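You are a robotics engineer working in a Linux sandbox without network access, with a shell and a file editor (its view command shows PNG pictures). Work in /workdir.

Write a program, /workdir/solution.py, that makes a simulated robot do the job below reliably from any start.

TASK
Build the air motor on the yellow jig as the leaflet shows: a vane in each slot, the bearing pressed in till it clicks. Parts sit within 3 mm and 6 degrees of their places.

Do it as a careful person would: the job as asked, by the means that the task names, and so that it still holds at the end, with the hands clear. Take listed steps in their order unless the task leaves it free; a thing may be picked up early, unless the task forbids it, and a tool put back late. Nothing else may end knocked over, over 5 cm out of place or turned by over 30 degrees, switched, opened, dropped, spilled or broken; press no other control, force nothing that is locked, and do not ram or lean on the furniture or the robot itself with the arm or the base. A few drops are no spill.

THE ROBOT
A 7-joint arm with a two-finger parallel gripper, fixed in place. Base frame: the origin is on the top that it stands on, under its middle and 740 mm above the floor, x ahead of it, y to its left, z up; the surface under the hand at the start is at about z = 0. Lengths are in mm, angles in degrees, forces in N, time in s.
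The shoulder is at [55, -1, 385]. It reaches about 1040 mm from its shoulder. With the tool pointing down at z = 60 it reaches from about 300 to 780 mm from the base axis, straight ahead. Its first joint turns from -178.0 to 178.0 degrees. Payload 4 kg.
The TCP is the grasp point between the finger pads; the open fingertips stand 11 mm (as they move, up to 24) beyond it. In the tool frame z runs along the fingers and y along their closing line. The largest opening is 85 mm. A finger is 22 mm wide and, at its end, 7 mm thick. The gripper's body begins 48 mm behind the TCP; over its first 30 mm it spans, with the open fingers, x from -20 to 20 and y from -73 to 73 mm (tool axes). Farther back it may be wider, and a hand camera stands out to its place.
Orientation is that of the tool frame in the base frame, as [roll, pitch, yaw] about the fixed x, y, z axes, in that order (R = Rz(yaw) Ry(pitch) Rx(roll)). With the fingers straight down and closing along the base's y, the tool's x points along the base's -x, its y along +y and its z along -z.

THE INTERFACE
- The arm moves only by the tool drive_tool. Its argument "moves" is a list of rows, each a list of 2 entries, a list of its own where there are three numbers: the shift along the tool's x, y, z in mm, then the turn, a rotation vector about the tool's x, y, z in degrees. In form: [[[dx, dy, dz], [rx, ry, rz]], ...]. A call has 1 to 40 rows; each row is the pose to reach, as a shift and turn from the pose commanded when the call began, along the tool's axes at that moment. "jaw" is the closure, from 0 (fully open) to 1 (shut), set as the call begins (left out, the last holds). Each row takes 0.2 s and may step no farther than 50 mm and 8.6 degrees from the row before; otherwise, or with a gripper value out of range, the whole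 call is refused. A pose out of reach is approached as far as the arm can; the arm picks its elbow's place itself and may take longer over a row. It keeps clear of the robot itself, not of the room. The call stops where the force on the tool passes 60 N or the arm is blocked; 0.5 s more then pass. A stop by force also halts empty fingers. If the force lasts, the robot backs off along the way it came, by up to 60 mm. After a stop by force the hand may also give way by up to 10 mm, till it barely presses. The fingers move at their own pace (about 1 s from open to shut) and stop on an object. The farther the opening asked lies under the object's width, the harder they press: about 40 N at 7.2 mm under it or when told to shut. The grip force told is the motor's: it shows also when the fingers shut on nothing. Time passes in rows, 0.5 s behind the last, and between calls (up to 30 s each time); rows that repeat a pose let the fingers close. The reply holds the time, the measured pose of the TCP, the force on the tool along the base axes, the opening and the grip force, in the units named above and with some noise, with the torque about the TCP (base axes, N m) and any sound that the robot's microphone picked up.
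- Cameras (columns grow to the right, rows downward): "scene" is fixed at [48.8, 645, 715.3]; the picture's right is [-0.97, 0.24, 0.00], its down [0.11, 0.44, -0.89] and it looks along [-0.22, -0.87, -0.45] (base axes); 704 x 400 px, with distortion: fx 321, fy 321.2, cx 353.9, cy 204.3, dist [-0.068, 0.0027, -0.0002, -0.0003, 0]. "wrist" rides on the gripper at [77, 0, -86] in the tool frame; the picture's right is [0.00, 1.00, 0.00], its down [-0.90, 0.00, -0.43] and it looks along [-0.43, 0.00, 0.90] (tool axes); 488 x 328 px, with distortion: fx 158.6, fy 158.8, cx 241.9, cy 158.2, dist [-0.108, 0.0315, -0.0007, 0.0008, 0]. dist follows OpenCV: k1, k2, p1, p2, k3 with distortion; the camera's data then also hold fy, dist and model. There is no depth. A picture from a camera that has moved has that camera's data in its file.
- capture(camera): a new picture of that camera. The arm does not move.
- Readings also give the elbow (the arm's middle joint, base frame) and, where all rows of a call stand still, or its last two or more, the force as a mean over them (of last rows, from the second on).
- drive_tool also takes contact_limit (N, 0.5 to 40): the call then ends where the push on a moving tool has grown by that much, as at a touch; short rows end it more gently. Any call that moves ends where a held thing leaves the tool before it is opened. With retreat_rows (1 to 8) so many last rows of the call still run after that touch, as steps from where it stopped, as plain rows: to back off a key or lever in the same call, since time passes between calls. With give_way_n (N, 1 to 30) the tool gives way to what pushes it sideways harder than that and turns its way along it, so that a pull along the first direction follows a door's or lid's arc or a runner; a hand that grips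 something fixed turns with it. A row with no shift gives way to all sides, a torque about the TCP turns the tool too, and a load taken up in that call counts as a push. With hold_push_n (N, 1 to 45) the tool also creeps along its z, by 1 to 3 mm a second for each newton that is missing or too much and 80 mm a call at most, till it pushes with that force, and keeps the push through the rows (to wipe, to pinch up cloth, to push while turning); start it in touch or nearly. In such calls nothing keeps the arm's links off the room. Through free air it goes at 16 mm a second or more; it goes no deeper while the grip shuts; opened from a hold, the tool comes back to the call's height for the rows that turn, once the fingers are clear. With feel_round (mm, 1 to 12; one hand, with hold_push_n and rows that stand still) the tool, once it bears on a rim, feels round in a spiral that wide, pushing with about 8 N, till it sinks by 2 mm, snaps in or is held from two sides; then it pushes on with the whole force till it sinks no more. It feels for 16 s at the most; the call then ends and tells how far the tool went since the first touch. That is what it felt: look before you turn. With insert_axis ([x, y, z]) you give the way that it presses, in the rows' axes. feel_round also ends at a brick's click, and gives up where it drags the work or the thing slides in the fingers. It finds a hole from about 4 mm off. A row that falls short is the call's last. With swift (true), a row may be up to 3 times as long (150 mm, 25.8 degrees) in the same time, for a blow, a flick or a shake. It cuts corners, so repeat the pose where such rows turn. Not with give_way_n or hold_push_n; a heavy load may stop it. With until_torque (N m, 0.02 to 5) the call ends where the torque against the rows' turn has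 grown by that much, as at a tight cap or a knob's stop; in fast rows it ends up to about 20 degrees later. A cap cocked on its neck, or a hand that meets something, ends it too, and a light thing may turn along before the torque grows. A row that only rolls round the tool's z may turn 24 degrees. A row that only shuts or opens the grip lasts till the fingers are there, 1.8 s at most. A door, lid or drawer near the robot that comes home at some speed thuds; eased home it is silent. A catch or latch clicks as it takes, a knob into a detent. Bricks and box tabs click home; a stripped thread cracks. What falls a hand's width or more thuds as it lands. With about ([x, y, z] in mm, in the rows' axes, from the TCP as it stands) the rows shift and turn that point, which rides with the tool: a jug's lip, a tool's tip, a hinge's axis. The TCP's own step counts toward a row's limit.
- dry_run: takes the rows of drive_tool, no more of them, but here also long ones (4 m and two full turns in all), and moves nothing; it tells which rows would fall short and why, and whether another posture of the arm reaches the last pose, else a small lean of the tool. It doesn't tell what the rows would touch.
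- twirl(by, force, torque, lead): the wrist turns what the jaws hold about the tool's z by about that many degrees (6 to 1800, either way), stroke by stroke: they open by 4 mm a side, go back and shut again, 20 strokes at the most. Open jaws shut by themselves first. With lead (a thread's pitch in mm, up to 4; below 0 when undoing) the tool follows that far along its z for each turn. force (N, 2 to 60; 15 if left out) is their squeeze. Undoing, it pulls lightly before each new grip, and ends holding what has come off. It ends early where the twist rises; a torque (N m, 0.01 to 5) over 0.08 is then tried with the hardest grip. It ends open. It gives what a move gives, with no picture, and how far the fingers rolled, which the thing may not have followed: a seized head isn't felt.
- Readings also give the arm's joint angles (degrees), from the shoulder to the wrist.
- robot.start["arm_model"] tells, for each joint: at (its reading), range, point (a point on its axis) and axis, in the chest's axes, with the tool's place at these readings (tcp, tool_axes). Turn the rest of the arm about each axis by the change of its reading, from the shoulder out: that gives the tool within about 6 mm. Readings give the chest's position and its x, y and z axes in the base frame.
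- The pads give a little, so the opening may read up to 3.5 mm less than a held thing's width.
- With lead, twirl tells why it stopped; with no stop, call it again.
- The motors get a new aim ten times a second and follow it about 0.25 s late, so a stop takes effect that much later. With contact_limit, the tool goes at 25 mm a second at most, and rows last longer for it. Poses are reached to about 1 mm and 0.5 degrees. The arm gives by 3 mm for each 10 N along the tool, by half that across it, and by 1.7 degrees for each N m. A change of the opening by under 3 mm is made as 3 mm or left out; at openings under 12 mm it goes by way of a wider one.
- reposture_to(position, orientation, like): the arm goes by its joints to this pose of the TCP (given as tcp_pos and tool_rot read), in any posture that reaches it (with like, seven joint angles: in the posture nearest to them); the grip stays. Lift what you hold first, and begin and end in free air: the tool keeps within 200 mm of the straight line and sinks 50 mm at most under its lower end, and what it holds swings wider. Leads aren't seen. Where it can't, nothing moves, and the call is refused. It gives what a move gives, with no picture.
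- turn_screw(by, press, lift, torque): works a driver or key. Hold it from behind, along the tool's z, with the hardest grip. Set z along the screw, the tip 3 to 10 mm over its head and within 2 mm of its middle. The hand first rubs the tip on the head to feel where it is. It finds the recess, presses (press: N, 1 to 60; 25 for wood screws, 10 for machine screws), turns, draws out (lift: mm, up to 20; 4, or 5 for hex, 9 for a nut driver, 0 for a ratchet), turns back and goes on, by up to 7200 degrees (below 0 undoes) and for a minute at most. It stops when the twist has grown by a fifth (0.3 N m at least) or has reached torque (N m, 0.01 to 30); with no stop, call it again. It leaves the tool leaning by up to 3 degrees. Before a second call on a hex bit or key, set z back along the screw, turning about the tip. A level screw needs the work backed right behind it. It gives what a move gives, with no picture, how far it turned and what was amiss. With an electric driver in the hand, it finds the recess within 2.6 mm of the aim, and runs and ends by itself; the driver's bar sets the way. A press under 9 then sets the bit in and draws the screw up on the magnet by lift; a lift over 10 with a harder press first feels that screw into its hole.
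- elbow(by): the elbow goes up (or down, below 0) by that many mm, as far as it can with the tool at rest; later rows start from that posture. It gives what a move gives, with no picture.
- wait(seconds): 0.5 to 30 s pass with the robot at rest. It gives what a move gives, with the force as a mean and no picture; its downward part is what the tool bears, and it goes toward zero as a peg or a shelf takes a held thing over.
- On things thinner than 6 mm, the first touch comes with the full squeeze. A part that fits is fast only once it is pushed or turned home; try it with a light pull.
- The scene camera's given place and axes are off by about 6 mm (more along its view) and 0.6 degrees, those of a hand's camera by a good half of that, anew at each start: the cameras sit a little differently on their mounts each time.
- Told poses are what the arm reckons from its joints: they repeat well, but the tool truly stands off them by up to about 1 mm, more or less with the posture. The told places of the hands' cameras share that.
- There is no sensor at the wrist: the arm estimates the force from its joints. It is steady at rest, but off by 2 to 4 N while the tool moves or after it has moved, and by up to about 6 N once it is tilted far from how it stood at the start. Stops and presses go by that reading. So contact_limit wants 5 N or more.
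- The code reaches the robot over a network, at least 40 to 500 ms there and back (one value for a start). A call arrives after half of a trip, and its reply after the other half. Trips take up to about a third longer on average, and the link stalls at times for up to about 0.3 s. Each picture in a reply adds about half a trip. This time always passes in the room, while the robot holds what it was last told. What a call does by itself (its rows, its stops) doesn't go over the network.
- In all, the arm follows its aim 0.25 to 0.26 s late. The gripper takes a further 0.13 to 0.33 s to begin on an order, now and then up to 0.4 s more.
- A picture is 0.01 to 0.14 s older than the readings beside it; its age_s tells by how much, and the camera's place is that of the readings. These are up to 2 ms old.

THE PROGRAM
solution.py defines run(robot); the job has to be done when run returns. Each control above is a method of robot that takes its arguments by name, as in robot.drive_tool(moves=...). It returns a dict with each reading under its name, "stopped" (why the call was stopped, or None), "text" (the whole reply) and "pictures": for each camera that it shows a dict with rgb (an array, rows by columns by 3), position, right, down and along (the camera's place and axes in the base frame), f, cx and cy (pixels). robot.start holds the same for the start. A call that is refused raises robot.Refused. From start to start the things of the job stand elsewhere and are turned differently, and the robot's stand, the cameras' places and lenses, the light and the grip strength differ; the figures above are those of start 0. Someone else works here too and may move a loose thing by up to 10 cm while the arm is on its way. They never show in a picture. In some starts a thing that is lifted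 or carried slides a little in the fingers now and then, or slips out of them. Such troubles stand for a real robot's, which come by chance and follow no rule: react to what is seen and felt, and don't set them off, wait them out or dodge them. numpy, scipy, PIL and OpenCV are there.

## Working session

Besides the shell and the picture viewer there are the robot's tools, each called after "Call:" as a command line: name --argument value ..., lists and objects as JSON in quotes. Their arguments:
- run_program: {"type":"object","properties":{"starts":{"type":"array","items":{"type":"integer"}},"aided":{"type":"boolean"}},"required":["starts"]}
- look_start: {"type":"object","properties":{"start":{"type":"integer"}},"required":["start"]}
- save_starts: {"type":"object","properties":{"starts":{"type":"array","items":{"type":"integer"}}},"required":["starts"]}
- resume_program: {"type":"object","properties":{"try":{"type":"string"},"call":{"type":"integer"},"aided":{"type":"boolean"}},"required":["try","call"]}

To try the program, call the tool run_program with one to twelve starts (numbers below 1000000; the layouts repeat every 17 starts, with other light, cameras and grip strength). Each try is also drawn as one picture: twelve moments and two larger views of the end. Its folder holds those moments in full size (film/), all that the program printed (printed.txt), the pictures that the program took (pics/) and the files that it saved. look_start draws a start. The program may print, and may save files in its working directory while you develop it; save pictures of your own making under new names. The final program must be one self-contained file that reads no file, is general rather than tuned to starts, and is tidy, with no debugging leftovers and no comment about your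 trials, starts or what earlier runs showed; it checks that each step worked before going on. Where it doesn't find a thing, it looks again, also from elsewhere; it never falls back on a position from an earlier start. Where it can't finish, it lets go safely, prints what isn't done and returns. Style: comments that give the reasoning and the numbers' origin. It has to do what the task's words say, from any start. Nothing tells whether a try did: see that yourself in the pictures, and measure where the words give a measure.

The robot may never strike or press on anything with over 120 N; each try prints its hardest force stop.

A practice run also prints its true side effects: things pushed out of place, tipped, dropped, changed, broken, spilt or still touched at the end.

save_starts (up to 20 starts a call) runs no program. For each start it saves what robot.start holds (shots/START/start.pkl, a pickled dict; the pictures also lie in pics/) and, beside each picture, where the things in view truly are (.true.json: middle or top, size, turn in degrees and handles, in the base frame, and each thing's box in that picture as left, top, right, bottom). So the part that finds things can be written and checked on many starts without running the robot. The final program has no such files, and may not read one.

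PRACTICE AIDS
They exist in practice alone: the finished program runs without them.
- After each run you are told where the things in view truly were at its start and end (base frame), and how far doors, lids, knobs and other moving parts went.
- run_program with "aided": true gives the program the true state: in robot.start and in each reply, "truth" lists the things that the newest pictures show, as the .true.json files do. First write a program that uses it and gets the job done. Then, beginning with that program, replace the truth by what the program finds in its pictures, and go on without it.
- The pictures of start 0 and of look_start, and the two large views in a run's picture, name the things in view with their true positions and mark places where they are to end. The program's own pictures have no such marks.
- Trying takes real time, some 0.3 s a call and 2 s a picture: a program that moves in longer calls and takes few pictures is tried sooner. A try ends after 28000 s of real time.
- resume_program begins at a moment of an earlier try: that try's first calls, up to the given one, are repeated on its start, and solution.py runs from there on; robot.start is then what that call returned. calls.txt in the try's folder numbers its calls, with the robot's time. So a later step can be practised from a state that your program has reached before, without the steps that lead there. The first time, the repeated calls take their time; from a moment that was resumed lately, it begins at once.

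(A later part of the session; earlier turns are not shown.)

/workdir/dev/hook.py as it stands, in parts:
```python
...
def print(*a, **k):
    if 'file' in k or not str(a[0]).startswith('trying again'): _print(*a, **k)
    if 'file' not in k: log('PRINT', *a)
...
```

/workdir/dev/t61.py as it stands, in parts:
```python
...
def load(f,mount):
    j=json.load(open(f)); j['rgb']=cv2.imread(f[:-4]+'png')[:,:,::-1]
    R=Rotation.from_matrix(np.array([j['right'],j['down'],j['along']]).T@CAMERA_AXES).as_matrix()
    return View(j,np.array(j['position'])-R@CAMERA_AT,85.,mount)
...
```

View /workdir/dev/m.png

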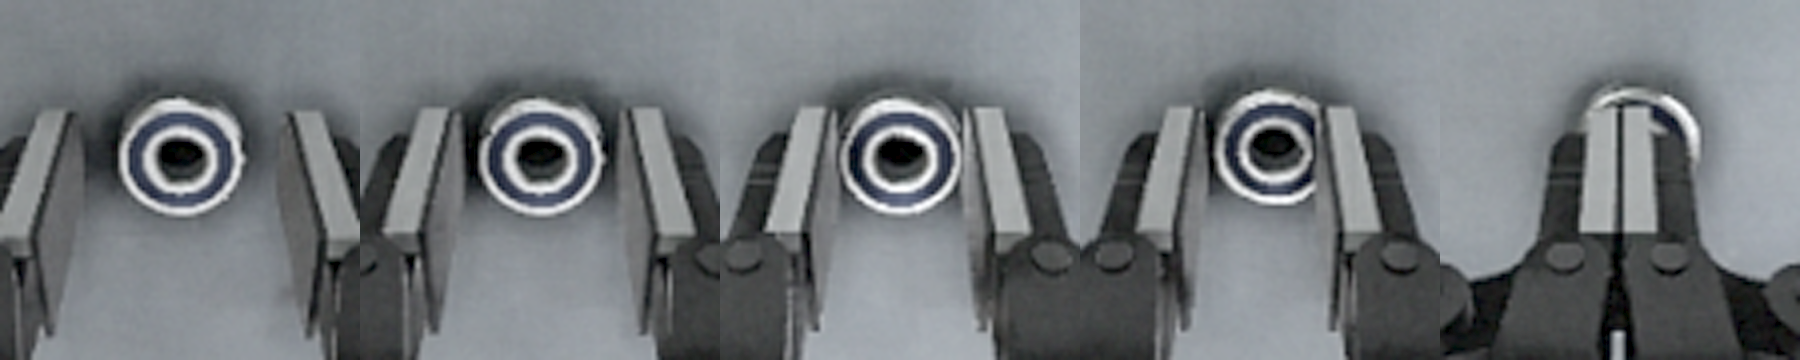

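```bash
cd /workdir && grep -H "bearing" runs/0[2-5]*/printed.txt | grep -v "has clicked" | cut -c1-160 | tail -40; echo; grep -H "doesn't go in\b" runs/0[3-5]*/printed.txt | cut -c1-140; echo; cat dev/hook.py | head -80; cat dev/mk.sh; grep -n "# dev" src/*.py
```

```text
runs/021_start5/printed.txt:trying again: the bearing is not in the fingers
runs/021_start5/printed.txt:trying again: the bearing is not in the fingers
runs/021_start5/printed.txt:trying again: the bearing is not in the fingers
runs/021_start5/printed.txt:trying again: the bearing is not in the fingers
runs/021_start5/printed.txt:trying again: the bearing is not in the fingers
runs/021_start5/printed.txt:trying again: the bearing is not in the fingers
runs/021_start5/printed.txt:Stopped: the bearing won't go into its place. Not done: bearing, pressing the bearing in.
runs/021_start6/printed.txt:Stopped: not all six vanes are in. Not done: vanes, end plate, bearing, pressing the bearing in.
runs/021_start7/printed.txt:trying again: the bearing is not in the fingers
runs/021_start7/printed.txt:Stopped: can't find the bearing. Not done: bearing, pressing the bearing in.
runs/021_start8/printed.txt:Stopped: can't find the cylinder. Not done: cylinder, vanes, end plate, bearing, pressing the bearing in.
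runs/023_start10/printed.txt:Stopped: not all six vanes are in. Not done: vanes, end plate, bearing, pressing the bearing in.
runs/023_start11/printed.txt:Stopped: not all six vanes are in. Not done: vanes, end plate, bearing, pressing the bearing in.
runs/023_start13/printed.txt:Stopped: not all six vanes are in. Not done: vanes, end plate, bearing, pressing the bearing in.
runs/023_start15/printed.txt:Stopped: not all six vanes are in. Not done: vanes, end plate, bearing, pressing the bearing in.
runs/023_start16/printed.txt:Stopped: not all six vanes are in. Not done: vanes, end plate, bearing, pressing the bearing in.
runs/023_start8/printed.txt:Stopped: not all six vanes are in. Not done: vanes, end plate, bearing, pressing the bearing in.
runs/025_start3/printed.txt:Stopped: can't find the end plate. Not done: end plate, bearing, pressing the bearing in.
runs/028_start17/printed.txt:Stopped: not all six vanes are in. Not done: vanes, end plate, bearing, pressing the bearing in.
runs/028_start19/printed.txt:Stopped: the cylinder won't go into its place. Not done: cylinder, vanes, end plate, bearing, pressing the bearing in.
runs/028_start4/printed.txt:Stopped: can't find the rotor. Not done: rotor, cylinder, vanes, end plate, bearing, pressing the bearing in.
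runs/030_start17/printed.txt:Stopped: can't find the cylinder. Not done: cylinder, vanes, end plate, bearing, pressing the bearing in.
runs/036_start7/printed.txt:Stopped: can't find the end plate. Not done: end plate, bearing, pressing the bearing in.
runs/038_start0/printed.txt:Stopped: the cylinder won't go into its place. Not done: cylinder, vanes, end plate, bearing, pressing the bearing in.
runs/038_start13/printed.txt:Stopped: the rotor won't go into its place. Not done: rotor, cylinder, vanes, end plate, bearing, pressing the bearing in.
runs/038_start2/printed.txt:Stopped: can't find the cylinder. Not done: cylinder, vanes, end plate, bearing, pressing the bearing in.
runs/038_start5/printed.txt:Stopped: can't find the cylinder. Not done: cylinder, vanes, end plate, bearing, pressing the bearing in.
runs/038_start7/printed.txt:Stopped: the cylinder won't go into its place. Not done: cylinder, vanes, end plate, bearing, pressing the bearing in.
runs/038_start8/printed.txt:Stopped: the end plate won't go into its place. Not done: end plate, bearing, pressing the bearing in.
runs/039_start0/printed.txt:Stopped: can't find the rotor. Not done: rotor, cylinder, vanes, end plate, bearing, pressing the bearing in.
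runs/039_start10/printed.txt:Stopped: can't find the bearing. Not done: bearing, pressing the bearing in.
runs/039_start13/printed.txt:Stopped: can't find the cylinder. Not done: cylinder, vanes, end plate, bearing, pressing the bearing in.
runs/039_start8/printed.txt:Stopped: can't find the cylinder. Not done: cylinder, vanes, end plate, bearing, pressing the bearing in.
runs/040_start24/printed.txt:Stopped: can't find the vane. Not done: vanes, end plate, bearing, pressing the bearing in.
runs/045_start53/printed.txt:Stopped: the pictures of the jig don't agree. Not done: rotor, cylinder, vanes, end plate, bearing, pressing the bearing in.
runs/049_start65/printed.txt:Stopped: can't find the vane. Not done: vanes, end plate, bearing, pressing the bearing in.
runs/054_start96/printed.txt:trying again: the bearing doesn't go in
runs/054_start99/printed.txt:trying again: the fingers didn't shut on the bearing
runs/054_start99/printed.txt:trying again: the fingers didn't shut on the bearing
runs/054_start99/printed.txt:trying again: the fingers didn't shut on the bearing

runs/054_start96/printed.txt:trying again: the rotor doesn't go in
runs/054_start96/printed.txt:trying again: the bearing doesn't go in



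# ---- dev hooks
import pickle as _pk, time as _time, sys as _sys
np.set_printoptions(suppress=True, linewidth=200, precision=1)
_N = [0]; _LOG = []
def log(*a):
    with open('log.txt', 'a') as f: print('[%d]' % _N[0], *a, file=f)
_print = print
def print(*a, **k):
    if 'file' in k or not str(a[0]).startswith('trying again'): _print(*a, **k)
    if 'file' not in k: log('PRINT', *a)
_NAMES = {'rotor': 'slotted rotor', 'cylinder': 'motor cylinder', 'end plate': 'end plate', 'bearing': 'rotor bearing', 'vane': 'fibre vane'}
def truth(view, kind, pose):
    T = [t for t in view.truth or [] if t['name'] == _NAMES[kind.name]]
    if not T: return ''
    c = pose(kind.length / 2 * UP)
    t = min(T, key=lambda t: np.linalg.norm(c - t['centre']))
    return '| true-est %s yaw %.0f tilt %s' % (t['centre'] - c, wrap(t['yaw'] - pose.yaw, kind.period), t['tilt'])
def _look(self, name=None):
    o = self.robot.capture(camera="wrist")
    picture = o["pictures"]["wrist"]
    _N[0] += 1
    if name is None:
        f = _sys._getframe(1); names = []
        while f is not None and f.f_code.co_name != 'run' and len(names) < 2:
            if not f.f_code.co_name.startswith('<'): names.append(f.f_code.co_name)
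            f = f.f_back
        name = '%03d_' % _N[0] + '-'.join(names)
    o['arm'] = {k: v for k, v in self.reply.items() if k != 'pictures'}; o['mount'] = self.mount
    _pk.dump(o, open(f'snap_{name}.pkl', 'wb'))
    v = View(picture, self.pose.p, self.opening, self.mount); v.name = name; v.truth = o.get('truth')
    def meta(kind, pose):
        o['meta'] = (kind, pose.p, pose.R); _pk.dump(o, open(f'snap_{name}.pkl', 'wb'))
    v.meta = meta
    return v
Arm.look = _look
_note = Arm.note
def _note2(self, reply):
    _note(self, reply)
    if reply.get('heard'): log('  HEARD', reply['heard'], 't', reply['clock'])
Arm.note = _note2
def st(a, tag=''):
    r = a.reply
    log(tag, 'p', a.pose.p, 'err', a.pose.p - a.aim.p, 'F', r.get('mean force', r['wrist_force']), 'w', r['gripper_width'], r['grasp_force'], 't', r['clock'], (r['stopped'] or '')[:60])
def vanes_in(views, J):
    C = J.inverse(); T = {tuple(t['centre']): t for v in views for t in v.truth or [] if t['name'] == 'fibre vane'}
    R = [t['centre'] for v in views for t in v.truth or [] if t['name'] == 'slotted rotor']
    if not R: return ''
    return '| V ' + ' '.join('%d:%.1f' % (bearing_of(C(c)) % 360, apart(c, R[0])) + ('' if abs(c[2] - 61) < 1 else '@%.0f' % c[2]) for c in sorted(T, key=lambda c: bearing_of(C(c)) % 360) if apart(c, J.p) < 40)
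#!/bin/bash
# usage: mk.sh [experiment file]  -> solution.py with dev hooks
cd /workdir; cat src/[1-8]*.py dev/hook.py $1 > solution.py; python3 -m py_compile solution.py && echo built
src/40_arm.py:100:                if 'changed by as much' not in (self.reply["stopped"] or ''): log('  short:', (part[-1].inverse() @ self.pose).p, (self.reply["stopped"] or '')[:90], self.reply['joint angles'], self.reply.get('heard', ''))  # dev
src/40_arm.py:158:            log('  elbow', self.reply['joint angles'], self.pose.p - self.aim.p)  # dev
src/40_arm.py:171:        log('  unwind', self.reply['joint angles'], self.pose.p - self.aim.p)  # dev
src/40_arm.py:186:        log('  felt:', [l for l in self.reply['text'].split('\n') if 'since' in l or 'feel' in l or 'felt' in l][:1])  # dev
src/50_setup.py:36:    log('jig', jig.p, round(jig.yaw, 1), 'mount', mount, 'share %.2f' % share)  # dev
src/60_bench.py:51:        log('survey', {getattr(k, 'name', k): [round(s, 2) for s, p in sorted(v, key=lambda f: -f[0])[:2]] for k, v in found.items() if k not in self.built})  # dev
src/60_bench.py:120:            log('measure rack', pose.p, round(pose.yaw, 1), 'share %.2f' % share)  # dev
src/60_bench.py:136:            log('measure', kind.name, kind.middle(pose), round(pose.yaw, 1), 'share %.2f' % share, 'tilt %.0f roll %.0f' % (np.degrees(np.arccos(pose.R[2, 2].clip(-1, 1))), np.degrees(np.arcsin(min(abs(pose.R[2, 0]), 1)))) * int(pose.R[2, 2] < .999), truth(views[-1], kind, pose), [round(s, 2) for p, s in fits])  # dev
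src/70_job.py:69:        log('take: left %.1f' % left, 'err', arm.pose.p - goal.p, 'F', arm.reply['wrist_force'])  # dev
src/70_job.py:76:        log('  shut', arm.opening)  # dev
src/70_job.py:94:        log('  hold', 'first' if first else 'hover', 'share %.2f' % share, 'shift', tool.R.T @ (pose.p - expected.p), 'turn', Rotation.from_matrix(tool.R.T @ pose.R @ expected.R.T @ tool.R).as_rotvec(degrees=True), truth(view, kind, expected))  # dev
src/70_job.py:95:        view.meta(kind.name, expected)  # dev
src/70_job.py:137:            log('set_in', kind.name, spin, 'left %.1f' % left, 'err', (arm.pose.p - target.p)[:2], 'F', arm.reply['wrist_force'])  # dev
src/70_job.py:142:                    log('  left %.1f' % left, 'err', (arm.pose.p - target.p)[:2])  # dev
src/70_job.py:159:            log('tap', (along, across), 'z %.0f' % goal.p[2], 'left %.1f' % left, 'F', goal.R.T @ arm.reply['wrist_force'])  # dev
src/70_job.py:206:        log('route', kind.name, 'w', grip.width, grip.opening, 'to', goal.p, [(round(twist_of(p @ grip.pose)), round(heading_and_tilt(p @ grip.pose)[1])) for p in (pose, goal)])  # dev
src/70_job.py:276:        log('motor', (bench.jig.inverse() @ seen).p[:2], 'yaw %.1f' % wrap(seen.yaw - bench.jig.yaw, 60), 'share %.2f' % share, 'litter', len(litter), ['%d:%.1f' % ((y - bench.jig.yaw) % 360, s + VANE_PLACE) for y, s in strays], vanes_in(views, bench.jig))  # dev
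src/70_job.py:300:        log('drag', way, 'lean %.0f' % heading_and_tilt(start)[1], 'left %.1f' % (arm.pose.p[2] - start.p[2]))  # dev
src/70_job.py:302:        log('  dragged', arm.pose.p - start.p, arm.reply['wrist_force'], arm.reply['stopped'])  # dev
src/70_job.py:304:        log('  err', arm.pose.p - arm.aim.p)  # dev
src/70_job.py:384:            log('turn %.0f' % angle, 'w', arm.opening, 'err', arm.pose.p - start.p, 'F', arm.reply['wrist_force'], arm.reply['ft_torque'])  # dev
src/70_job.py:389:                log('  turned', arm.pose.p - start.p, round(wrap(arm.pose.yaw - end.yaw), 1), 'F', arm.reply['wrist_force'], arm.reply['ft_torque'])  # dev
src/70_job.py:425:            log('press: touch %.1f' % (arm.pose.p[2] - home.p[2]), 'err', (arm.pose.p - home.p)[:2])  # dev
src/70_job.py:439:            log('  push', arm.pose.p - home.p, arm.reply['wrist_force'], arm.reply.get('heard', ''))  # dev
```

```bash
cd /workdir && for d in runs/053_*; do echo $d; grep -n -i -A12 "take.*bearing" $d/log.txt | cut -c1-200 | head -14; done 2>/dev/null | head -70
```

```text
runs/053_start65
runs/053_start80
runs/053_start81
runs/053_start82
runs/053_start83
runs/053_start84
runs/053_start85
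runs/053_start86
runs/053_start87
runs/053_start88
runs/053_start89
runs/053_start90
```

```bash
cd /workdir && for d in runs/05[1-35]_*; do [ -f $d/log.txt ] && { echo -n "$d: "; grep -A14 "route bearing" $d/log.txt | grep "route\|shut\|set_in\|left\|press" | sed -e 's/\[[0-9]*\] //' -e 's/err.*//' -e 's/route bearing w 26//' -e 's/to \[[^]]*\]//' | tr '\n' '|' | cut -c1-200; echo; }; done; echo; sed -n '55,125p' runs/054_start96/calls.txt | awk '{printf "%s:%s:%s ",$1,$2,substr($4,1,3)}'; echo; tail -60 runs/054_start96/calls.txt | awk '{printf "%s:%s:%s ",$1,$2,substr($4,1,3)}'; ls runs/054_start96/pics | grep png | tr '\n' ' '
```

```text
runs/051_start56: 
runs/051_start57: 
runs/051_start65: 
runs/052_start56: 
runs/052_start57: 
runs/052_start64: 
runs/052_start65: 
runs/053_start65:  40  [(1, 10), (-5, 10)]|take: left -0.9 |  shut 25.9|set_in bearing 0 left 0.4 |press: touch 1.7 |

runs/053_start80:  40  [(6, 0), (1, 0)]|take: left -0.7 |  shut 25.9|set_in bearing 0 left 1.5 |press: touch 1.0 |

runs/053_start81:  40  [(5, 10), (4, 10)]|take: left 0.3 |  shut 25.9|set_in bearing 0 left -0.4 |press: touch 1.7 |

runs/053_start82:  40  [(8, 10), (-5, 10)]|take: left -0.1 |  shut 26.0|set_in bearing 0 left -0.3 |press: touch 1.7 |

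runs/053_start83:  40  [(-29, 0), (2, 0)]|take: left -0.2 |  shut 25.9|set_in bearing 0 left 0.0 |press: touch 1.5 |

runs/053_start84:  40  [(2, 0), (-8, 0)]|take: left -0.1 |  shut 25.9|set_in bearing 0 left 0.4 |press: touch 1.7 |

runs/053_start85:  40  [(7, 0), (3, 0)]|take: left 0.2 |  shut 25.8|set_in bearing 0 left -0.5 |press: touch 1.7 |

runs/053_start86:  40  [(-3, 0), (10, 0)]|take: left -0.2 |  shut 26.0|set_in bearing 0 left 0.0 |press: touch 1.7 |

runs/053_start87:  40  [(48, 10), (0, 10)]|take: left 0.0 |  shut 26.0|set_in bearing 0 left -0.7 |press: touch 1.2 |

runs/053_start88:  40  [(-44, 0), (5, 0)]|take: left 0.5 |  shut 26.0|set_in bearing 0 left 0.8 |press: touch 1.6 |

runs/053_start89:  40  [(25, 0), (-11, 0)]|take: left 0.6 |  shut 26.1|set_in bearing 0 left -0.9 |press: touch 1.4 |

runs/053_start90:  40  [(3, 0), (-12, 0)]|take: left -0.1 |  shut 0.0|PRINT trying again: the fingers didn't shut on the bearing| 40  [(5, 0), (3, 0)]|take: left -0.4 |  shut 26.0|set_in bearing 0 left -0.2 |press: tou

runs/055_start96:  40  [(9, 0), (-6, 0)]|take: left -0.5 |  shut 26.0|set_in bearing 0.0 left 0.4 |press: touch 1.6 |

runs/055_start99:  40  [(0, 10), (10, 10)]|take: left -0.7 |  shut 26.1|set_in bearing 0.0 left 1.4 |press: touch 1.0 |


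55:149.6:dri 56:153.8:dri 57:154.8:rep 58:156.7:dri 59:161.4:dri 60:163.0:dri 61:164.4:dri 62:166.5:dri 63:169.2:dri 64:169.3:cap 65:173.6:dri 66:173.7:cap 67:178.7:dri 68:180.4:dri 69:185.1:dri 70:186.9:dri 71:187.1:cap 72:190.7:dri 73:194.6:dri 74:211.8:dri 75:213.0:dri 76:213.2:cap 77:214.8:dri 78:232.1:dri 79:233.2:dri 80:233.3:cap 81:235.2:dri 82:236.4:dri 83:238.3:dri 84:242.1:dri 85:242.3:cap 86:246.0:dri 87:246.2:cap 88:250.0:dri 89:250.2:cap 90:254.3:dri 91:254.5:cap 92:259.9:dri 93:262.4:dri 94:267.0:dri 95:269.0:dri 96:269.2:cap 97:271.1:dri 98:275.8:dri 99:279.9:dri 100:281.1:dri 101:283.1:dri 102:286.6:dri 103:286.7:cap 104:290.4:dri 105:290.6:cap 106:295.3:dri 107:295.5:cap 108:299.3:dri 109:299.4:cap 110:303.8:dri 111:303.9:cap 112:308.1:dri 113:308.2:cap 114:310.5:dri 115:315.2:dri 116:316.7:dri 117:321.4:dri 118:322.9:dri 119:326.8:dri 120:331.5:dri 121:335.1:dri 122:336.2:dri 123:337.6:dri 124:342.3:dri 125:342.4:cap 
257:681.4:dri 258:681.6:cap 259:684.6:dri 260:687.3:elb 261:691.0:dri 262:691.2:cap 263:695.3:dri 264:695.5:cap 265:701.7:dri 266:704.6:dri 267:709.3:dri 268:710.8:dri 269:710.9:cap 270:713.3:dri 271:718.0:dri 272:719.9:dri 273:737.2:dri 274:738.2:dri 275:738.4:cap 276:740.0:dri 277:757.3:dri 278:758.4:dri 279:758.6:cap 280:760.5:dri 281:777.7:dri 282:778.8:dri 283:779.0:cap 284:781.0:dri 285:785.6:dri 286:787.3:dri 287:789.0:dri 288:791.4:dri 289:794.5:dri 290:794.7:cap 291:798.8:dri 292:799.0:cap 293:805.6:dri 294:808.4:dri 295:813.1:dri 296:814.5:dri 297:814.7:cap 298:817.2:dri 299:821.8:dri 300:823.9:dri 301:825.6:dri 302:827.0:dri 303:829.7:dri 304:829.9:cap 305:833.6:dri 306:833.8:cap 307:837.9:dri 308:841.3:dri 309:842.6:dri 310:843.8:dri 311:845.1:dri 312:846.4:dri 313:847.6:dri 314:848.9:dri 315:850.4:dri 316:852.1:dri 000_scene.png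 000_wrist.png 002_wrist.png 005_wrist.png 007_wrist.png 010_wrist.png 012_wrist.png 015_wrist.png 017_wrist.png 020_wrist.png 023_wrist.png 025_wrist.png 028_wrist.png 030_wrist.png 033_wrist.png 035_wrist.png 038_wrist.png 040_wrist.png 043_wrist.png 045_wrist.png 052_wrist.png 059_wrist.png 064_wrist.png 069_wrist.png 081_wrist.png 084_wrist.png 090_wrist.png 096_wrist.png 101_wrist.png 106_wrist.png 109_wrist.png 111_wrist.png 113_wrist.png 119_wrist.png 127_wrist.png 130_wrist.png 132_wrist.png 134_wrist.png 136_wrist.png 139_wrist.png 152_wrist.png 155_wrist.png 157_wrist.png 159_wrist.png 171_wrist.png 174_wrist.png 185_wrist.png 187_wrist.png 196_wrist.png 199_wrist.png 201_wrist.png 203_wrist.png 215_wrist.png 217_wrist.png 220_wrist.png 222_wrist.png 234_wrist.png 236_wrist.png 238_wrist.png 240_wrist.png 252_wrist.png 254_wrist.png 256_wrist.png 259_wrist.png 271_wrist.png 273_wrist.png 275_wrist.png 278_wrist.png 285_wrist.png 296_wrist.png 298_wrist.png 302_wrist.png 304_wrist.png 310_wrist.png 316_wrist.png 321_wrist.png 325_wrist.png 333_wrist.png 335_wrist.png 340_wrist.png 348_wrist.png 350_wrist.png 
```

```bash
cd /workdir && python3 - <<'E'
import cv2, numpy as np, json
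ns=[52,59,64,69,81,84,90,96,101,109,111,119,310,316,321,325,335,340]
ims=[]
for n in ns:
    im=cv2.imread(f'runs/054_start96/pics/{n:03d}_wrist.png')
    j=json.load(open(f'runs/054_start96/pics/{n:03d}_wrist.json'))
    print(n,np.round(j['position'],1),np.round(j['along'],2))
    im=cv2.resize(im[110:260,167:317],None,fx=2,fy=2,interpolation=cv2.INTER_CUBIC)
    im=(255*(im/255)**.7).astype(np.uint8)
    cv2.putText(im,str(n),(5,20),0,0.7,(0,255,255),2)
    ims.append(im)
m=np.vstack([np.hstack(ims[i:i+6]) for i in (0,6,12)])
cv2.imwrite('dev/m.png',m)
E
```

```text
52 [520.5 205.3 143.1] [-0.4  -0.17 -0.9 ]
59 [466.1 113.9 169.2] [-0.09 -0.41 -0.91]
64 [463.6 113.9 169.1] [-0.07 -0.41 -0.91]
69 [468.9 113.7 167.4] [-0.11 -0.42 -0.9 ]
81 [519.8 205.7 215.2] [-0.39 -0.18 -0.9 ]
84 [481.3 104.9 214.8] [-0.18  0.39 -0.9 ]
90 [526.6 202.6 143.6] [-0.4  -0.15 -0.9 ]
96 [466.3 117.  165.9] [-0.1  -0.43 -0.9 ]
101 [458.2 112.1 169.4] [-0.05 -0.4  -0.92]
109 [456.9 -36.  228.9] [-0.04  0.43 -0.9 ]
111 [ 365.3 -140.5  180.3] [-0.53  0.24 -0.81]
119 [ 382.4 -128.8  107.8] [-0.56  0.13 -0.81]
310 [ 741.3 -133.7  110.4] [-0.43  0.07 -0.9 ]
316 [516.3  59.  205.8] [-0.42 -0.1  -0.9 ]
321 [515.3  65.6 205.8] [-0.42 -0.13 -0.9 ]
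325 [518.8  53.9 205.2] [-0.43 -0.1  -0.9 ]
335 [ 646.6 -224.1  192.5] [ 0.08  0.42 -0.9 ]
340 [ 744.3 -131.   112.1] [-0.43  0.05 -0.9 ]
```

View /workdir/dev/m.png

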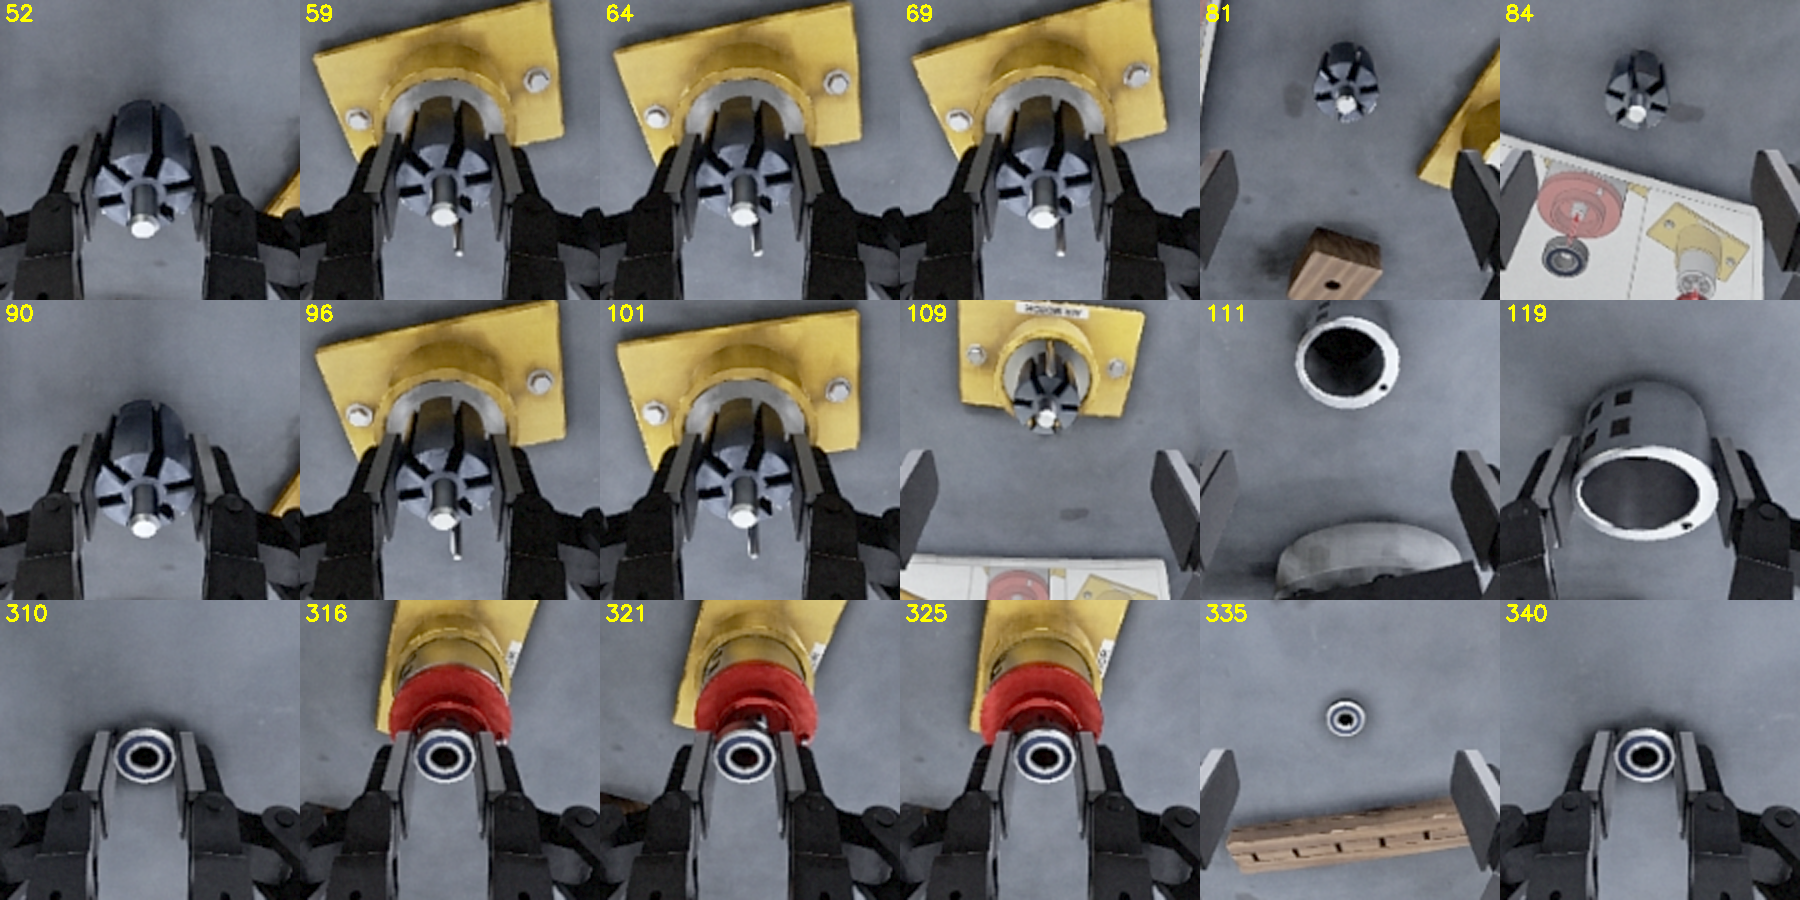

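```bash
cd /workdir && python3 - <<'E'
import glob,re,numpy as np
A={'felt':[],'elbow':[],'unwind':[],'none':[],'short':[]}
for f in sorted(glob.glob('runs/04[0-9]_*/log.txt')+glob.glob('runs/05*/log.txt')):
    last='none'
    for l in open(f):
        if 'felt:' in l: last='felt'
        elif '  elbow' in l: last='elbow'
        elif 'unwind' in l: last='unwind'
        m=re.search(r'take: left (\S+) err \[([^\]]*)\]',l)
        if m:
            A[last].append([float(x) for x in m.group(2).split()]); last='none'
for k,v in A.items():
    if v:
        v=np.array(v); v=v[np.abs(v).max(1)<6]
        print(k,len(v),'mean',v.mean(0).round(2),'sd',v.std(0).round(2),'z pct',np.percentile(v[:,2],[0,2,10,50,90,98,100]).round(1))
E
grep -h -B1 -A4 "felt:" runs/05*/log.txt runs/04[5-9]*/log.txt | cut -c1-260 | head -70; sed -n '246,260p' runs/054_start96/calls.txt
```

```text
felt 21 mean [-0.34 -0.05 -0.49] sd [0.5  0.79 1.18] z pct [-4.2 -3.8 -1.  -0.2  0.3  0.9  1.2]
elbow 137 mean [-0.2   0.04 -0.25] sd [0.42 0.42 0.51] z pct [-1.8 -1.2 -0.8 -0.3  0.3  0.9  2.1]
unwind 10 mean [-0.14  0.08 -0.21] sd [0.15 0.26 0.23] z pct [-0.5 -0.5 -0.5 -0.2  0.1  0.2  0.2]
none 802 mean [-0.14  0.03 -0.32] sd [0.5  0.44 0.53] z pct [-2.6 -1.5 -1.  -0.3  0.3  0.9  2.1]
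[24]   short: [28.7  0.9 43.2]  [-31.7, 44.2, -28.3, 120.9, 46.9, 21.2, 11.8] 
[24]   felt: ['the tool went since the first touch: [20.1, 18.2, -40.2]']
[24]   left 24.5 err [26.  20.6]
[24]   short: [13.5  0.1 43.1] stopped in row 2: it sank and bears again, or is held from two sides; the commanded pose i [-26.2, 49.4, -20.8, 120.3, 50.5, 12.0, 8.1] 
[24]   felt: ['the tool went since the first touch: [10.4, 11.0, -34.4]']
[24]   left -17.2 err [38.7 32.5]
[26] measure cylinder [439.3 -84.9  72.7] -26.3 share 0.46 tilt 90 roll 22 | true-est [ 42.7  67.9 -53.7] yaw -15 tilt 0 [0.37, 0.31, 0.29, 0.43, 0.41, 0.46, 0.4]
[30] measure cylinder [429.3 -71.6  67.9] -42.1 share 0.43 tilt 90 roll 3 | true-est [ 52.7  54.6 -48.9] yaw 1 tilt 0 [0.31, 0.26, 0.24, 0.28, 0.25, 0.43, 0.29]
[31]   elbow [34.6, 40.2, 22.3, 132.1, 71.5, 27.4, -158.6] [-0.1 -0.2  0.2]
--
[25]   short: [-1.   0.5  3.5] stopped in row 2: it sank and bears again, or is held from two sides; the commanded pose i [-18.1, 50.2, 13.9, 100.5, -20.1, 31.6, -45.4] 
[25]   felt: ['the tool went since the first touch: [-0.5, 0.6, -3.0]']
[25]   left -1.0 err [-0.3  1.7]
[27] measure cylinder [ 486.8 -219.2   61.7] -45.0 share 0.94  | true-est [ 1.2  0.2 -0.7] yaw 1 tilt 0 [0.94, 0.92, 0.91]
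[29] motor [-0.4  0. ] yaw 5.2 share 0.89 litter 0 [] | V 
[29] turn -5 w 9.8 err [0.4 0.1 0. ] F [0.6, 0.0, -0.1] [0.01, 0.13, 0.07]
--
[19] set_in rotor 0 left 9.2 err [-0.3 -0.3] F [1.9, -2.2, -1.6]
[19]   felt: ['the tool went since the first touch: [0.0, 0.1, 0.0]']
[19]   left 9.1 err [ 0.  -0.5]
[20]   hold hover share 0.73 shift [-0.8 -0.6  9.2] turn [-0.5 -0.6  1. ] | true-est [ 0.2  1.  -9.1] yaw -1 tilt 1
[20] set_in rotor 1 left 0.0 err [-0.7 -0. ] F [-0.1, 0.3, -1.5]
[22] measure rotor [ 416.9 -148.6   57.7] 16.3 share 0.88  | true-est [ 0.1 -0.4  0.3] yaw -0 tilt 0 [0.88, 0.87, 0.56]
--
[19]   short: [-1.3  1.  20.3]  [-39.1, 49.3, -8.7, 102.4, 12.9, 29.0, 52.2] 
[19]   felt: ['the tool went since the first touch: [-0.3, -0.7, -0.3]']
[19]   left -0.2 err [-0.6 -1.1]
[21] measure rotor [ 451.9 -254.    57.7] 14.6 share 0.84  | true-est [ 0.1 -0.   0.3] yaw 0 tilt 0 [0.84, 0.84, 0.55]
[23] motor [-0.2  0. ] yaw -0.2 share 0.86 litter 0 ['119:18.9', '179:18.9', '239:17.9'] | V 
[23]   short: [5.1 2.7 2.9]  [-39.6, 75.5, -21.0, 31.0, 21.4, 75.1, 112.8] 
--
[24]   short: [ 6.5  0.1 41.8] stopped in row 2: it sank and bears again, or is held from two sides; the commanded pose i [-39.4, 43.7, -1.2, 123.3, -36.5, 15.0, -60.1] 
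[24]   felt: ['the tool went since the first touch: [0.7, 0.5, -0.2]']
[24]   left -0.1 err [1.5 1.2]
[26] measure cylinder [ 382.  -183.5   61.4] -46.0 share 0.88  | true-est [-0.  -0.5 -0.4] yaw 1 tilt 0 [0.88, 0.88, 0.88]
[28] motor [ 0.2 -0. ] yaw 0.3 share 0.90 litter 0 [] | V 
[30] measure rack [ 584.  -294.5   -0. ] -43.7 share 0.94
--
[19]   short: [ 1.2 -0.8 21.5] stopped in row 2: it sank and bears again, or is held from two sides; the commanded pose i [-28.9, 50.7, -11.8, 95.8, 16.2, 35.0, 38.4] 
[19]   felt: ['the tool went since the first touch: [-0.3, 1.2, -21.4]']
[19]   left 10.1 err [0.3 1. ]
[19]   felt: ['the tool went since the first touch: [-1.5, -1.0, -0.9]']
[19]   left 9.3 err [-1.3 -0.1]
[20]   hold hover share 0.75 shift [-1.5 -0.3 10.4] turn [ 0.3 -0.9  2.2] | true-est [ 0.2 -0.3 -9.3] yaw -3 tilt 1
[20] set_in rotor 1 left -1.1 err [-1.4 -0.9] F [0.4, 1.1, -1.8]
[22] measure rotor [ 523.6 -184.2   57.8] 19.3 share 0.85  | true-est [-0.6  0.2  0.2] yaw -1 tilt 0 [0.85, 0.85, 0.55]
--
[30]   short: [-5.8  0.7  2.3]  [29.9, 74.5, 55.4, 90.2, -13.9, 49.7, -99.3] 
[30]   felt: ['the tool went since the first touch: [0.5, 2.2, -5.2]']
[30]   left 20.9 err [3.7 3.8]
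[30]   felt: ['the tool went since the first touch: [2.6, -2.0, -0.5]']
[30]   left 20.2 err [6.3 1.4]
[31]   hold hover share 0.33 shift [-4.3 -0.5  2.6] turn [ 0.1 -1.  -0.2] | true-est [ 0.6  1.5 -1.2] yaw -0 tilt 31
[31] set_in rotor 1 left 20.5 err [3.5 2.2] F [0.7, 2.3, -1.6]
[31]   short: [ 0.7 -1.1  4.2] stopped in row 2: it sank and bears again, or is held from two sides; the commanded pose i [31.4, 73.1, 55.0, 96.0, -14.1, 40.9, -96.9] 
[31]   felt: ['the tool went since the first touch: [-0.2, -3.2, -2.0]']
[31]   left 18.0 err [ 3.3 -1.4]
[31]   short: [-0.9 -0.5 -0.1] stopped in row 2: it sank and bears again, or is held from two sides; the commanded pose i [31.9, 73.6, 55.1, 96.2, -13.6, 40.5, -96.3] 
[31]   felt: ['the tool went since the first touch: [0.6, 0.5, -0.5]']
[31]   left 17.5 err [ 4.  -0.9]
[32]   hold hover share 0.32 shift [ 0.1  1.  -0.4] turn [-1.4 -0.   1.4] | true-est [ 0.8  2.6 -0.5] yaw 0 tilt 37
[32] set_in rotor 2 left 19.3 err [3.1 2.3] F [1.0, 2.4, -0.7]
[32]   short: [-0.3 -0.6  1.1] stopped in row 2: it sank and bears again, or is held from two sides; the commanded pose i [29.9, 75.4, 56.1, 89.8, -14.9, 49.9, -100.3] 
[32]   felt: ['the tool went since the first touch: [0.2, -0.6, -0.8]']
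[32]   left 18.3 err [3.4 1.5]
[33]   hold hover share 0.36 shift [-1.5  0.3  0.5] turn [ 0.3 -0.2 -0.7] | true-est [0.8 1.8 0.2] yaw -0 tilt 35
[33]   elbow [6.2, 55.4, 11.1, 89.8, 38.1, 61.4, -139.3] [0.5 0.5 0.6]
[33] PRINT trying again: the rotor doesn't go in
--
[60]   short: [-0.6 -0.6  0.9] stopped in row 2: it sank and bears again, or is held from two sides; the commanded pose i [-26.7, 49.4, 0.2, 100.0, 0.8, 30.5, -65.1] 
246 636.1 s capture
247 639.5 s drive_tool
248 644.2 s drive_tool
249 646.8 s drive_tool
250 664.1 s drive_tool
251 665.8 s drive_tool
252 667.2 s drive_tool
253 668.6 s drive_tool
254 672.0 s elbow
255 677.5 s drive_tool
256 677.6 s capture
257 681.4 s drive_tool
258 681.6 s capture
259 684.6 s drive_tool
260 687.3 s elbow
```

```bash
cd /workdir && cat > solution.py <<'E'
import numpy as np
from scipy.spatial.transform import Rotation
def show(t,r): print(t,{k:r.get(k) for k in ('tcp_pos','wrist_force','gripper_width','grasp_force','stopped')})
def run(robot):
    R=Rotation.from_euler('xyz',robot.start['tool_rot'],degrees=True).as_matrix()
    def go(dz,**k): return robot.drive_tool(moves=[[(R.T@[0,0,dz]).tolist(),[0,0,0]]]*2,**k)
    z0=robot.start['tcp_pos'][2]
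    for dz in (-2.0,0.5,0.5,0.5):
        show('at',go(dz))
        r=robot.drive_tool(moves=[[[0,0,0],[0,0,0]]],jaw=1.0); show(' shut',r)
        if r['gripper_width']<20: return
        show(' up',go(15)); show(' down',go(-15))
        robot.drive_tool(moves=[[[0,0,0],[0,0,0]]],jaw=1-40/85)
E
```

```text
(no output)
```

Call:
resume_program --try "054_start99" --call 206

```text
start 99: the program ran to its end; ended at 476 s after 17 calls; force stops 0; side effects: vane bearing is still touched; picture: runs/057_start99/film.png
truly, at the start (base frame, mm): slotted rotor middle [571.0, -203.0, 38.0], turned -47.0 degrees; motor cylinder middle [478.0, -27.0, 19.0], turned 165.0 degrees; fibre vane middle [378.0, -304.0, 25.0], turned 19.0 degrees; fibre vane middle [390.0, -338.0, 25.0], turned 19.0 degrees; fibre vane middle [401.0, -372.0, 25.0], turned 19.0 degrees; fibre vane middle [413.0, -406.0, 25.0], turned 19.0 degrees; fibre vane middle [425.0, -440.0, 25.0], turned 19.0 degrees; fibre vane middle [437.0, -474.0, 25.0], turned 19.0 degrees; end plate middle [725.0, -509.0, 8.0], turned 166.0 degrees; rotor bearing middle [679.0, -372.0, 4.0], turned 90.0 degrees; rotor block middle [354.0, 0.0, 15.0], turned -45.0 degrees; leaflet middle [649.0, 75.0, 133.0], turned -39.0 degrees; vane rack middle [407.0, -389.0, 10.0], turned -71.0 degrees
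truly, at the end (base frame, mm): slotted rotor middle [452.0, -183.0, 58.0], turned 15.0 degrees; motor cylinder middle [452.0, -184.0, 61.0], turned -44.0 degrees; end plate middle [452.0, -183.0, 88.0], turned -44.0 degrees; rotor bearing middle [677.0, -388.0, 4.0], turned 74.0 degrees; vane rack middle [407.0, -389.0, 10.0], turned -71.0 degrees; leaflet middle [649.0, 75.0, 133.0], turned -39.0 degrees
at {'tcp_pos': [676.9, -371.6, 26.4], 'wrist_force': [0.4, 0.0, 0.1], 'gripper_width': 40.6, 'grasp_force': 0.1, 'stopped': None}
 shut {'tcp_pos': [677.0, -371.6, 26.5], 'wrist_force': [0.6, -0.1, 0.4], 'gripper_width': 26.1, 'grasp_force': 43.0, 'stopped': None}
 up {'tcp_pos': [677.3, -371.9, 41.0], 'wrist_force': [0.3, 1.5, -0.8], 'gripper_width': 26.1, 'grasp_force': 42.4, 'stopped': None}
 down {'tcp_pos': [676.7, -371.6, 26.2], 'wrist_force': [1.5, 0.8, -0.3], 'gripper_width': 26.1, 'grasp_force': 42.8, 'stopped': None}
at {'tcp_pos': [676.7, -371.6, 27.4], 'wrist_force': [1.8, 0.7, -0.5], 'gripper_width': 41.0, 'grasp_force': 0.0, 'stopped': None}
 shut {'tcp_pos': [676.7, -371.7, 27.4], 'wrist_force': [1.6, 0.7, -0.5], 'gripper_width': 26.1, 'grasp_force': 43.0, 'stopped': None}
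 up {'tcp_pos': [676.7, -371.7, 42.0], 'wrist_force': [-0.4, -0.4, 0.7], 'gripper_width': 26.1, 'grasp_force': 43.1, 'stopped': None}
 down {'tcp_pos': [677.0, -371.9, 26.9], 'wrist_force': [-0.4, 0.0, 1.3], 'gripper_width': 26.1, 'grasp_force': 42.6, 'stopped': None}
at {'tcp_pos': [676.9, -371.9, 26.9], 'wrist_force': [-0.6, 0.0, 1.1], 'gripper_width': 41.0, 'grasp_force': 0.1, 'stopped': None}
 shut {'tcp_pos': [676.9, -371.9, 26.9], 'wrist_force': [-0.8, 0.1, 1.3], 'gripper_width': 26.1, 'grasp_force': 42.7, 'stopped': None}
 up {'tcp_pos': [676.8, -371.5, 42.7], 'wrist_force': [-0.6, -1.0, 0.5], 'gripper_width': 26.1, 'grasp_force': 43.0, 'stopped': None}
 down {'tcp_pos': [677.0, -371.5, 27.2], 'wrist_force': [-1.0, -0.4, 0.4], 'gripper_width': 26.1, 'grasp_force': 43.2, 'stopped': None}
at {'tcp_pos': [676.9, -371.5, 28.1], 'wrist_force': [-1.1, -0.6, 0.1], 'gripper_width': 41.0, 'grasp_force': 0.1, 'stopped': None}
 shut {'tcp_pos': [677.8, -371.9, 31.5], 'wrist_force': [-0.9, 0.8, 0.7], 'gripper_width': 0.0, 'grasp_force': 28.9, 'stopped': 'stopped in row 1: the held thing left the tool; the commanded pose is now the measured one'}
```

```bash
cd /workdir && cp dev/final_a.py solution.py && cat dev/ed.py && sed -n 85,200p src/40_arm.py
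```

```text
def sub(f,a,b,cnt=1):
    f='/workdir/'+f; s=open(f).read(); assert a in s,(f,a); open(f,'w').write(s.replace(a,b,cnt))
def between(f,a,b,new):
    f='/workdir/'+f; s=open(f).read(); i=s.index(a); j=s.index(b,i) if b else len(s); open(f,'w').write(s[:i]+new+s[j:])
        try:
            self.note(control(**arguments))
        except self.robot.Refused as refusal:
            raise Trouble("the robot refused: %s" % refusal) from None

    def drive(self, poses, **options):
        """Runs rows through these poses. Tells whether it came to the last one."""
        # 20 rows turn by less than a half turn, so their rotation vectors don't wrap.
        # The short call comes first, so that the pause between calls isn't near the goal.
        for end in range(len(poses) % 20 or 20, len(poses) + 1, 20):
            part = poses[max(end - 20, 0):end]
            steps = [self.aim.inverse() @ pose for pose in part]
            self.order(self.robot.drive_tool, **options,
                       moves=[[step.p.tolist(), rotation_vector(step.R).tolist()] for step in steps])
            if self.reply["stopped"] or differ(self.pose, part[-1], 5.0, 3.0):
                if 'changed by as much' not in (self.reply["stopped"] or ''): log('  short:', (part[-1].inverse() @ self.pose).p, (self.reply["stopped"] or '')[:90], self.reply['joint angles'], self.reply.get('heard', ''))  # dev
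                self.aim = self.pose
                return False
            self.aim = part[-1]
        return True

    def move(self, goal, step=20.0, **options):
        """Goes to a pose nearby; a last still row lets the arm come to rest."""
        return self.drive(rows(self.aim, goal, step) + [goal], **options)

    def raised(self, pose, floor=SAFE_Z):
        """The pose, lifted if need be till the hand and its load are above the floor,
        which is a height or a list of solids."""
        points = pose(np.vstack([hand_points(0.0, round(self.opening)), self.load]))
        rise = floor - points[:, 2].min() if np.isscalar(floor) else rise_over(points, floor)
        return pose.shifted(max(rise, 0.0) * UP)

    def across(self, goal, floor, step, bend=0.0):
        """The poses that lead up and across to over a goal, with the last joint kept off its stops."""
        start, last_joint = self.aim, self.reply["joint angles"][6]
        spin = (twist_of(goal) - last_joint - wrap(twist_of(start) - last_joint)
                + wrap(bearing_of(goal.p - SHOULDER) - bearing_of(start.p - SHOULDER)))
        return [drawn_in(self.raised(self.raised(pose, floor), self.tall))
                for pose in [start] + rows(start, goal, step, spin, bend)]

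    def follow(self, way_of, floor, step, **options):
        """Goes through the poses that way_of() gives, from a good posture."""
        self.keep_posture(floor)
        for _ in range(2):
            way = [self.aim] + way_of()
            if self.drive([row for a, b in zip(way, way[1:] + way[-1:]) for row in rows(a, b, step)], **options):
                return
            if self.reply["stopped"]:
                raise Trouble(self.reply["stopped"])
            self.unwind()       # a joint has run into its stop
        raise Trouble("the arm can't reach that place")

    def travel(self, goal, floor=SAFE_Z, **options):
        """Goes up, across and down to a pose."""
        self.follow(lambda: self.across(goal, floor, 30.0) + [goal], floor, 35.0, **options)

    def carry(self, goal, solids):
        """Brings the load over a goal. It goes slowly, and by the lowest way round and over
        the solids, so that a part that slips out neither tumbles nor rolls far."""
        def lowest_way():
            low = goal.at_height(min(goal.p[2], self.aim.p[2]))
            ways = [self.across(low, solids, 16.0, bend) for bend in (0, 40, -40, 80, -80, 120, -120)]
            return min(ways, key=lambda way: sum(pose.p[2] - low.p[2] + 500.0 * (not within_reach(pose))
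                                                 for pose in way))
        self.follow(lowest_way, solids, 21.0)

    def keep_posture(self, floor):
        """The arm picks its own posture, and that drifts: the elbow sinks to one side, and
        a strong lean of the hand can flip the wrist over."""
        sideways = np.cross(UP, towards(bearing_of(self.pose(WRIST) - SHOULDER)))
        if abs((self.reply["elbow"] - SHOULDER) @ sideways) > 170.0:
            self.move(self.raised(self.aim, floor))
            self.order(self.robot.elbow, by=400.0)
            log('  elbow', self.reply['joint angles'], self.pose.p - self.aim.p)  # dev
        if abs(self.reply["joint angles"][4]) > 125.0:
            self.unwind()

    def unwind(self):
        """Takes the plain posture. The tool may sink by 50 and stray by 200 on the way,
        so this is done well above the leaflet, whose top is at 270."""
        self.move(drawn_in(self.raised(self.aim, 340.0)))
        outward = bearing_of(self.aim.p - SHOULDER)
        plain = hand(SHOULDER + 420.0 * towards(outward), outward + 180.0)
        self.order(self.robot.reposture_to, position=plain.p.tolist(), like=[outward, 20, 0, 100, 0, 60, 0],
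                   orientation=Rotation.from_matrix(plain.R).as_euler("xyz", degrees=True).tolist())
        self.aim = self.pose if self.reply["stopped"] else plain
        log('  unwind', self.reply['joint angles'], self.pose.p - self.aim.p)  # dev

    def lower(self, goal, limit=7.0):
        """Goes over a pose and down to it, but stops at a touch. Tells how far above it the tool is."""
        over = goal.at_height(self.aim.p[2])
        self.drive(rows(self.aim, over, 5.0) + [over] + rows(over, goal, 5.0) + [goal], contact_limit=limit)
        return self.pose.p[2] - goal.p[2]

    def lift(self, by):
        return self.move(self.aim.shifted(by * UP))

    def feel_round(self, radius, push):
        """Lets the hand search for a hole under what it holds, and push it in."""
        self.drive([self.aim] * 2, hold_push_n=push, feel_round=radius,
                   insert_axis=(-self.aim.R[2]).tolist())
        log('  felt:', [l for l in self.reply['text'].split('\n') if 'since' in l or 'feel' in l or 'felt' in l][:1])  # dev
        self.aim = self.pose

    def wipe(self, way, push):
        """Moves level by `way`, bearing down all along."""
        self.move(self.aim.shifted(way), 5.0, hold_push_n=push, insert_axis=(-self.aim.R[2]).tolist())
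        self.aim = self.pose

    def jaws(self, opening):
        self.drive([self.aim], jaw=closure(opening))

    def look(self):
        picture = self.robot.capture(camera="wrist")["pictures"]["wrist"]
        return View(picture, self.pose.p, self.opening, self.mount)
```

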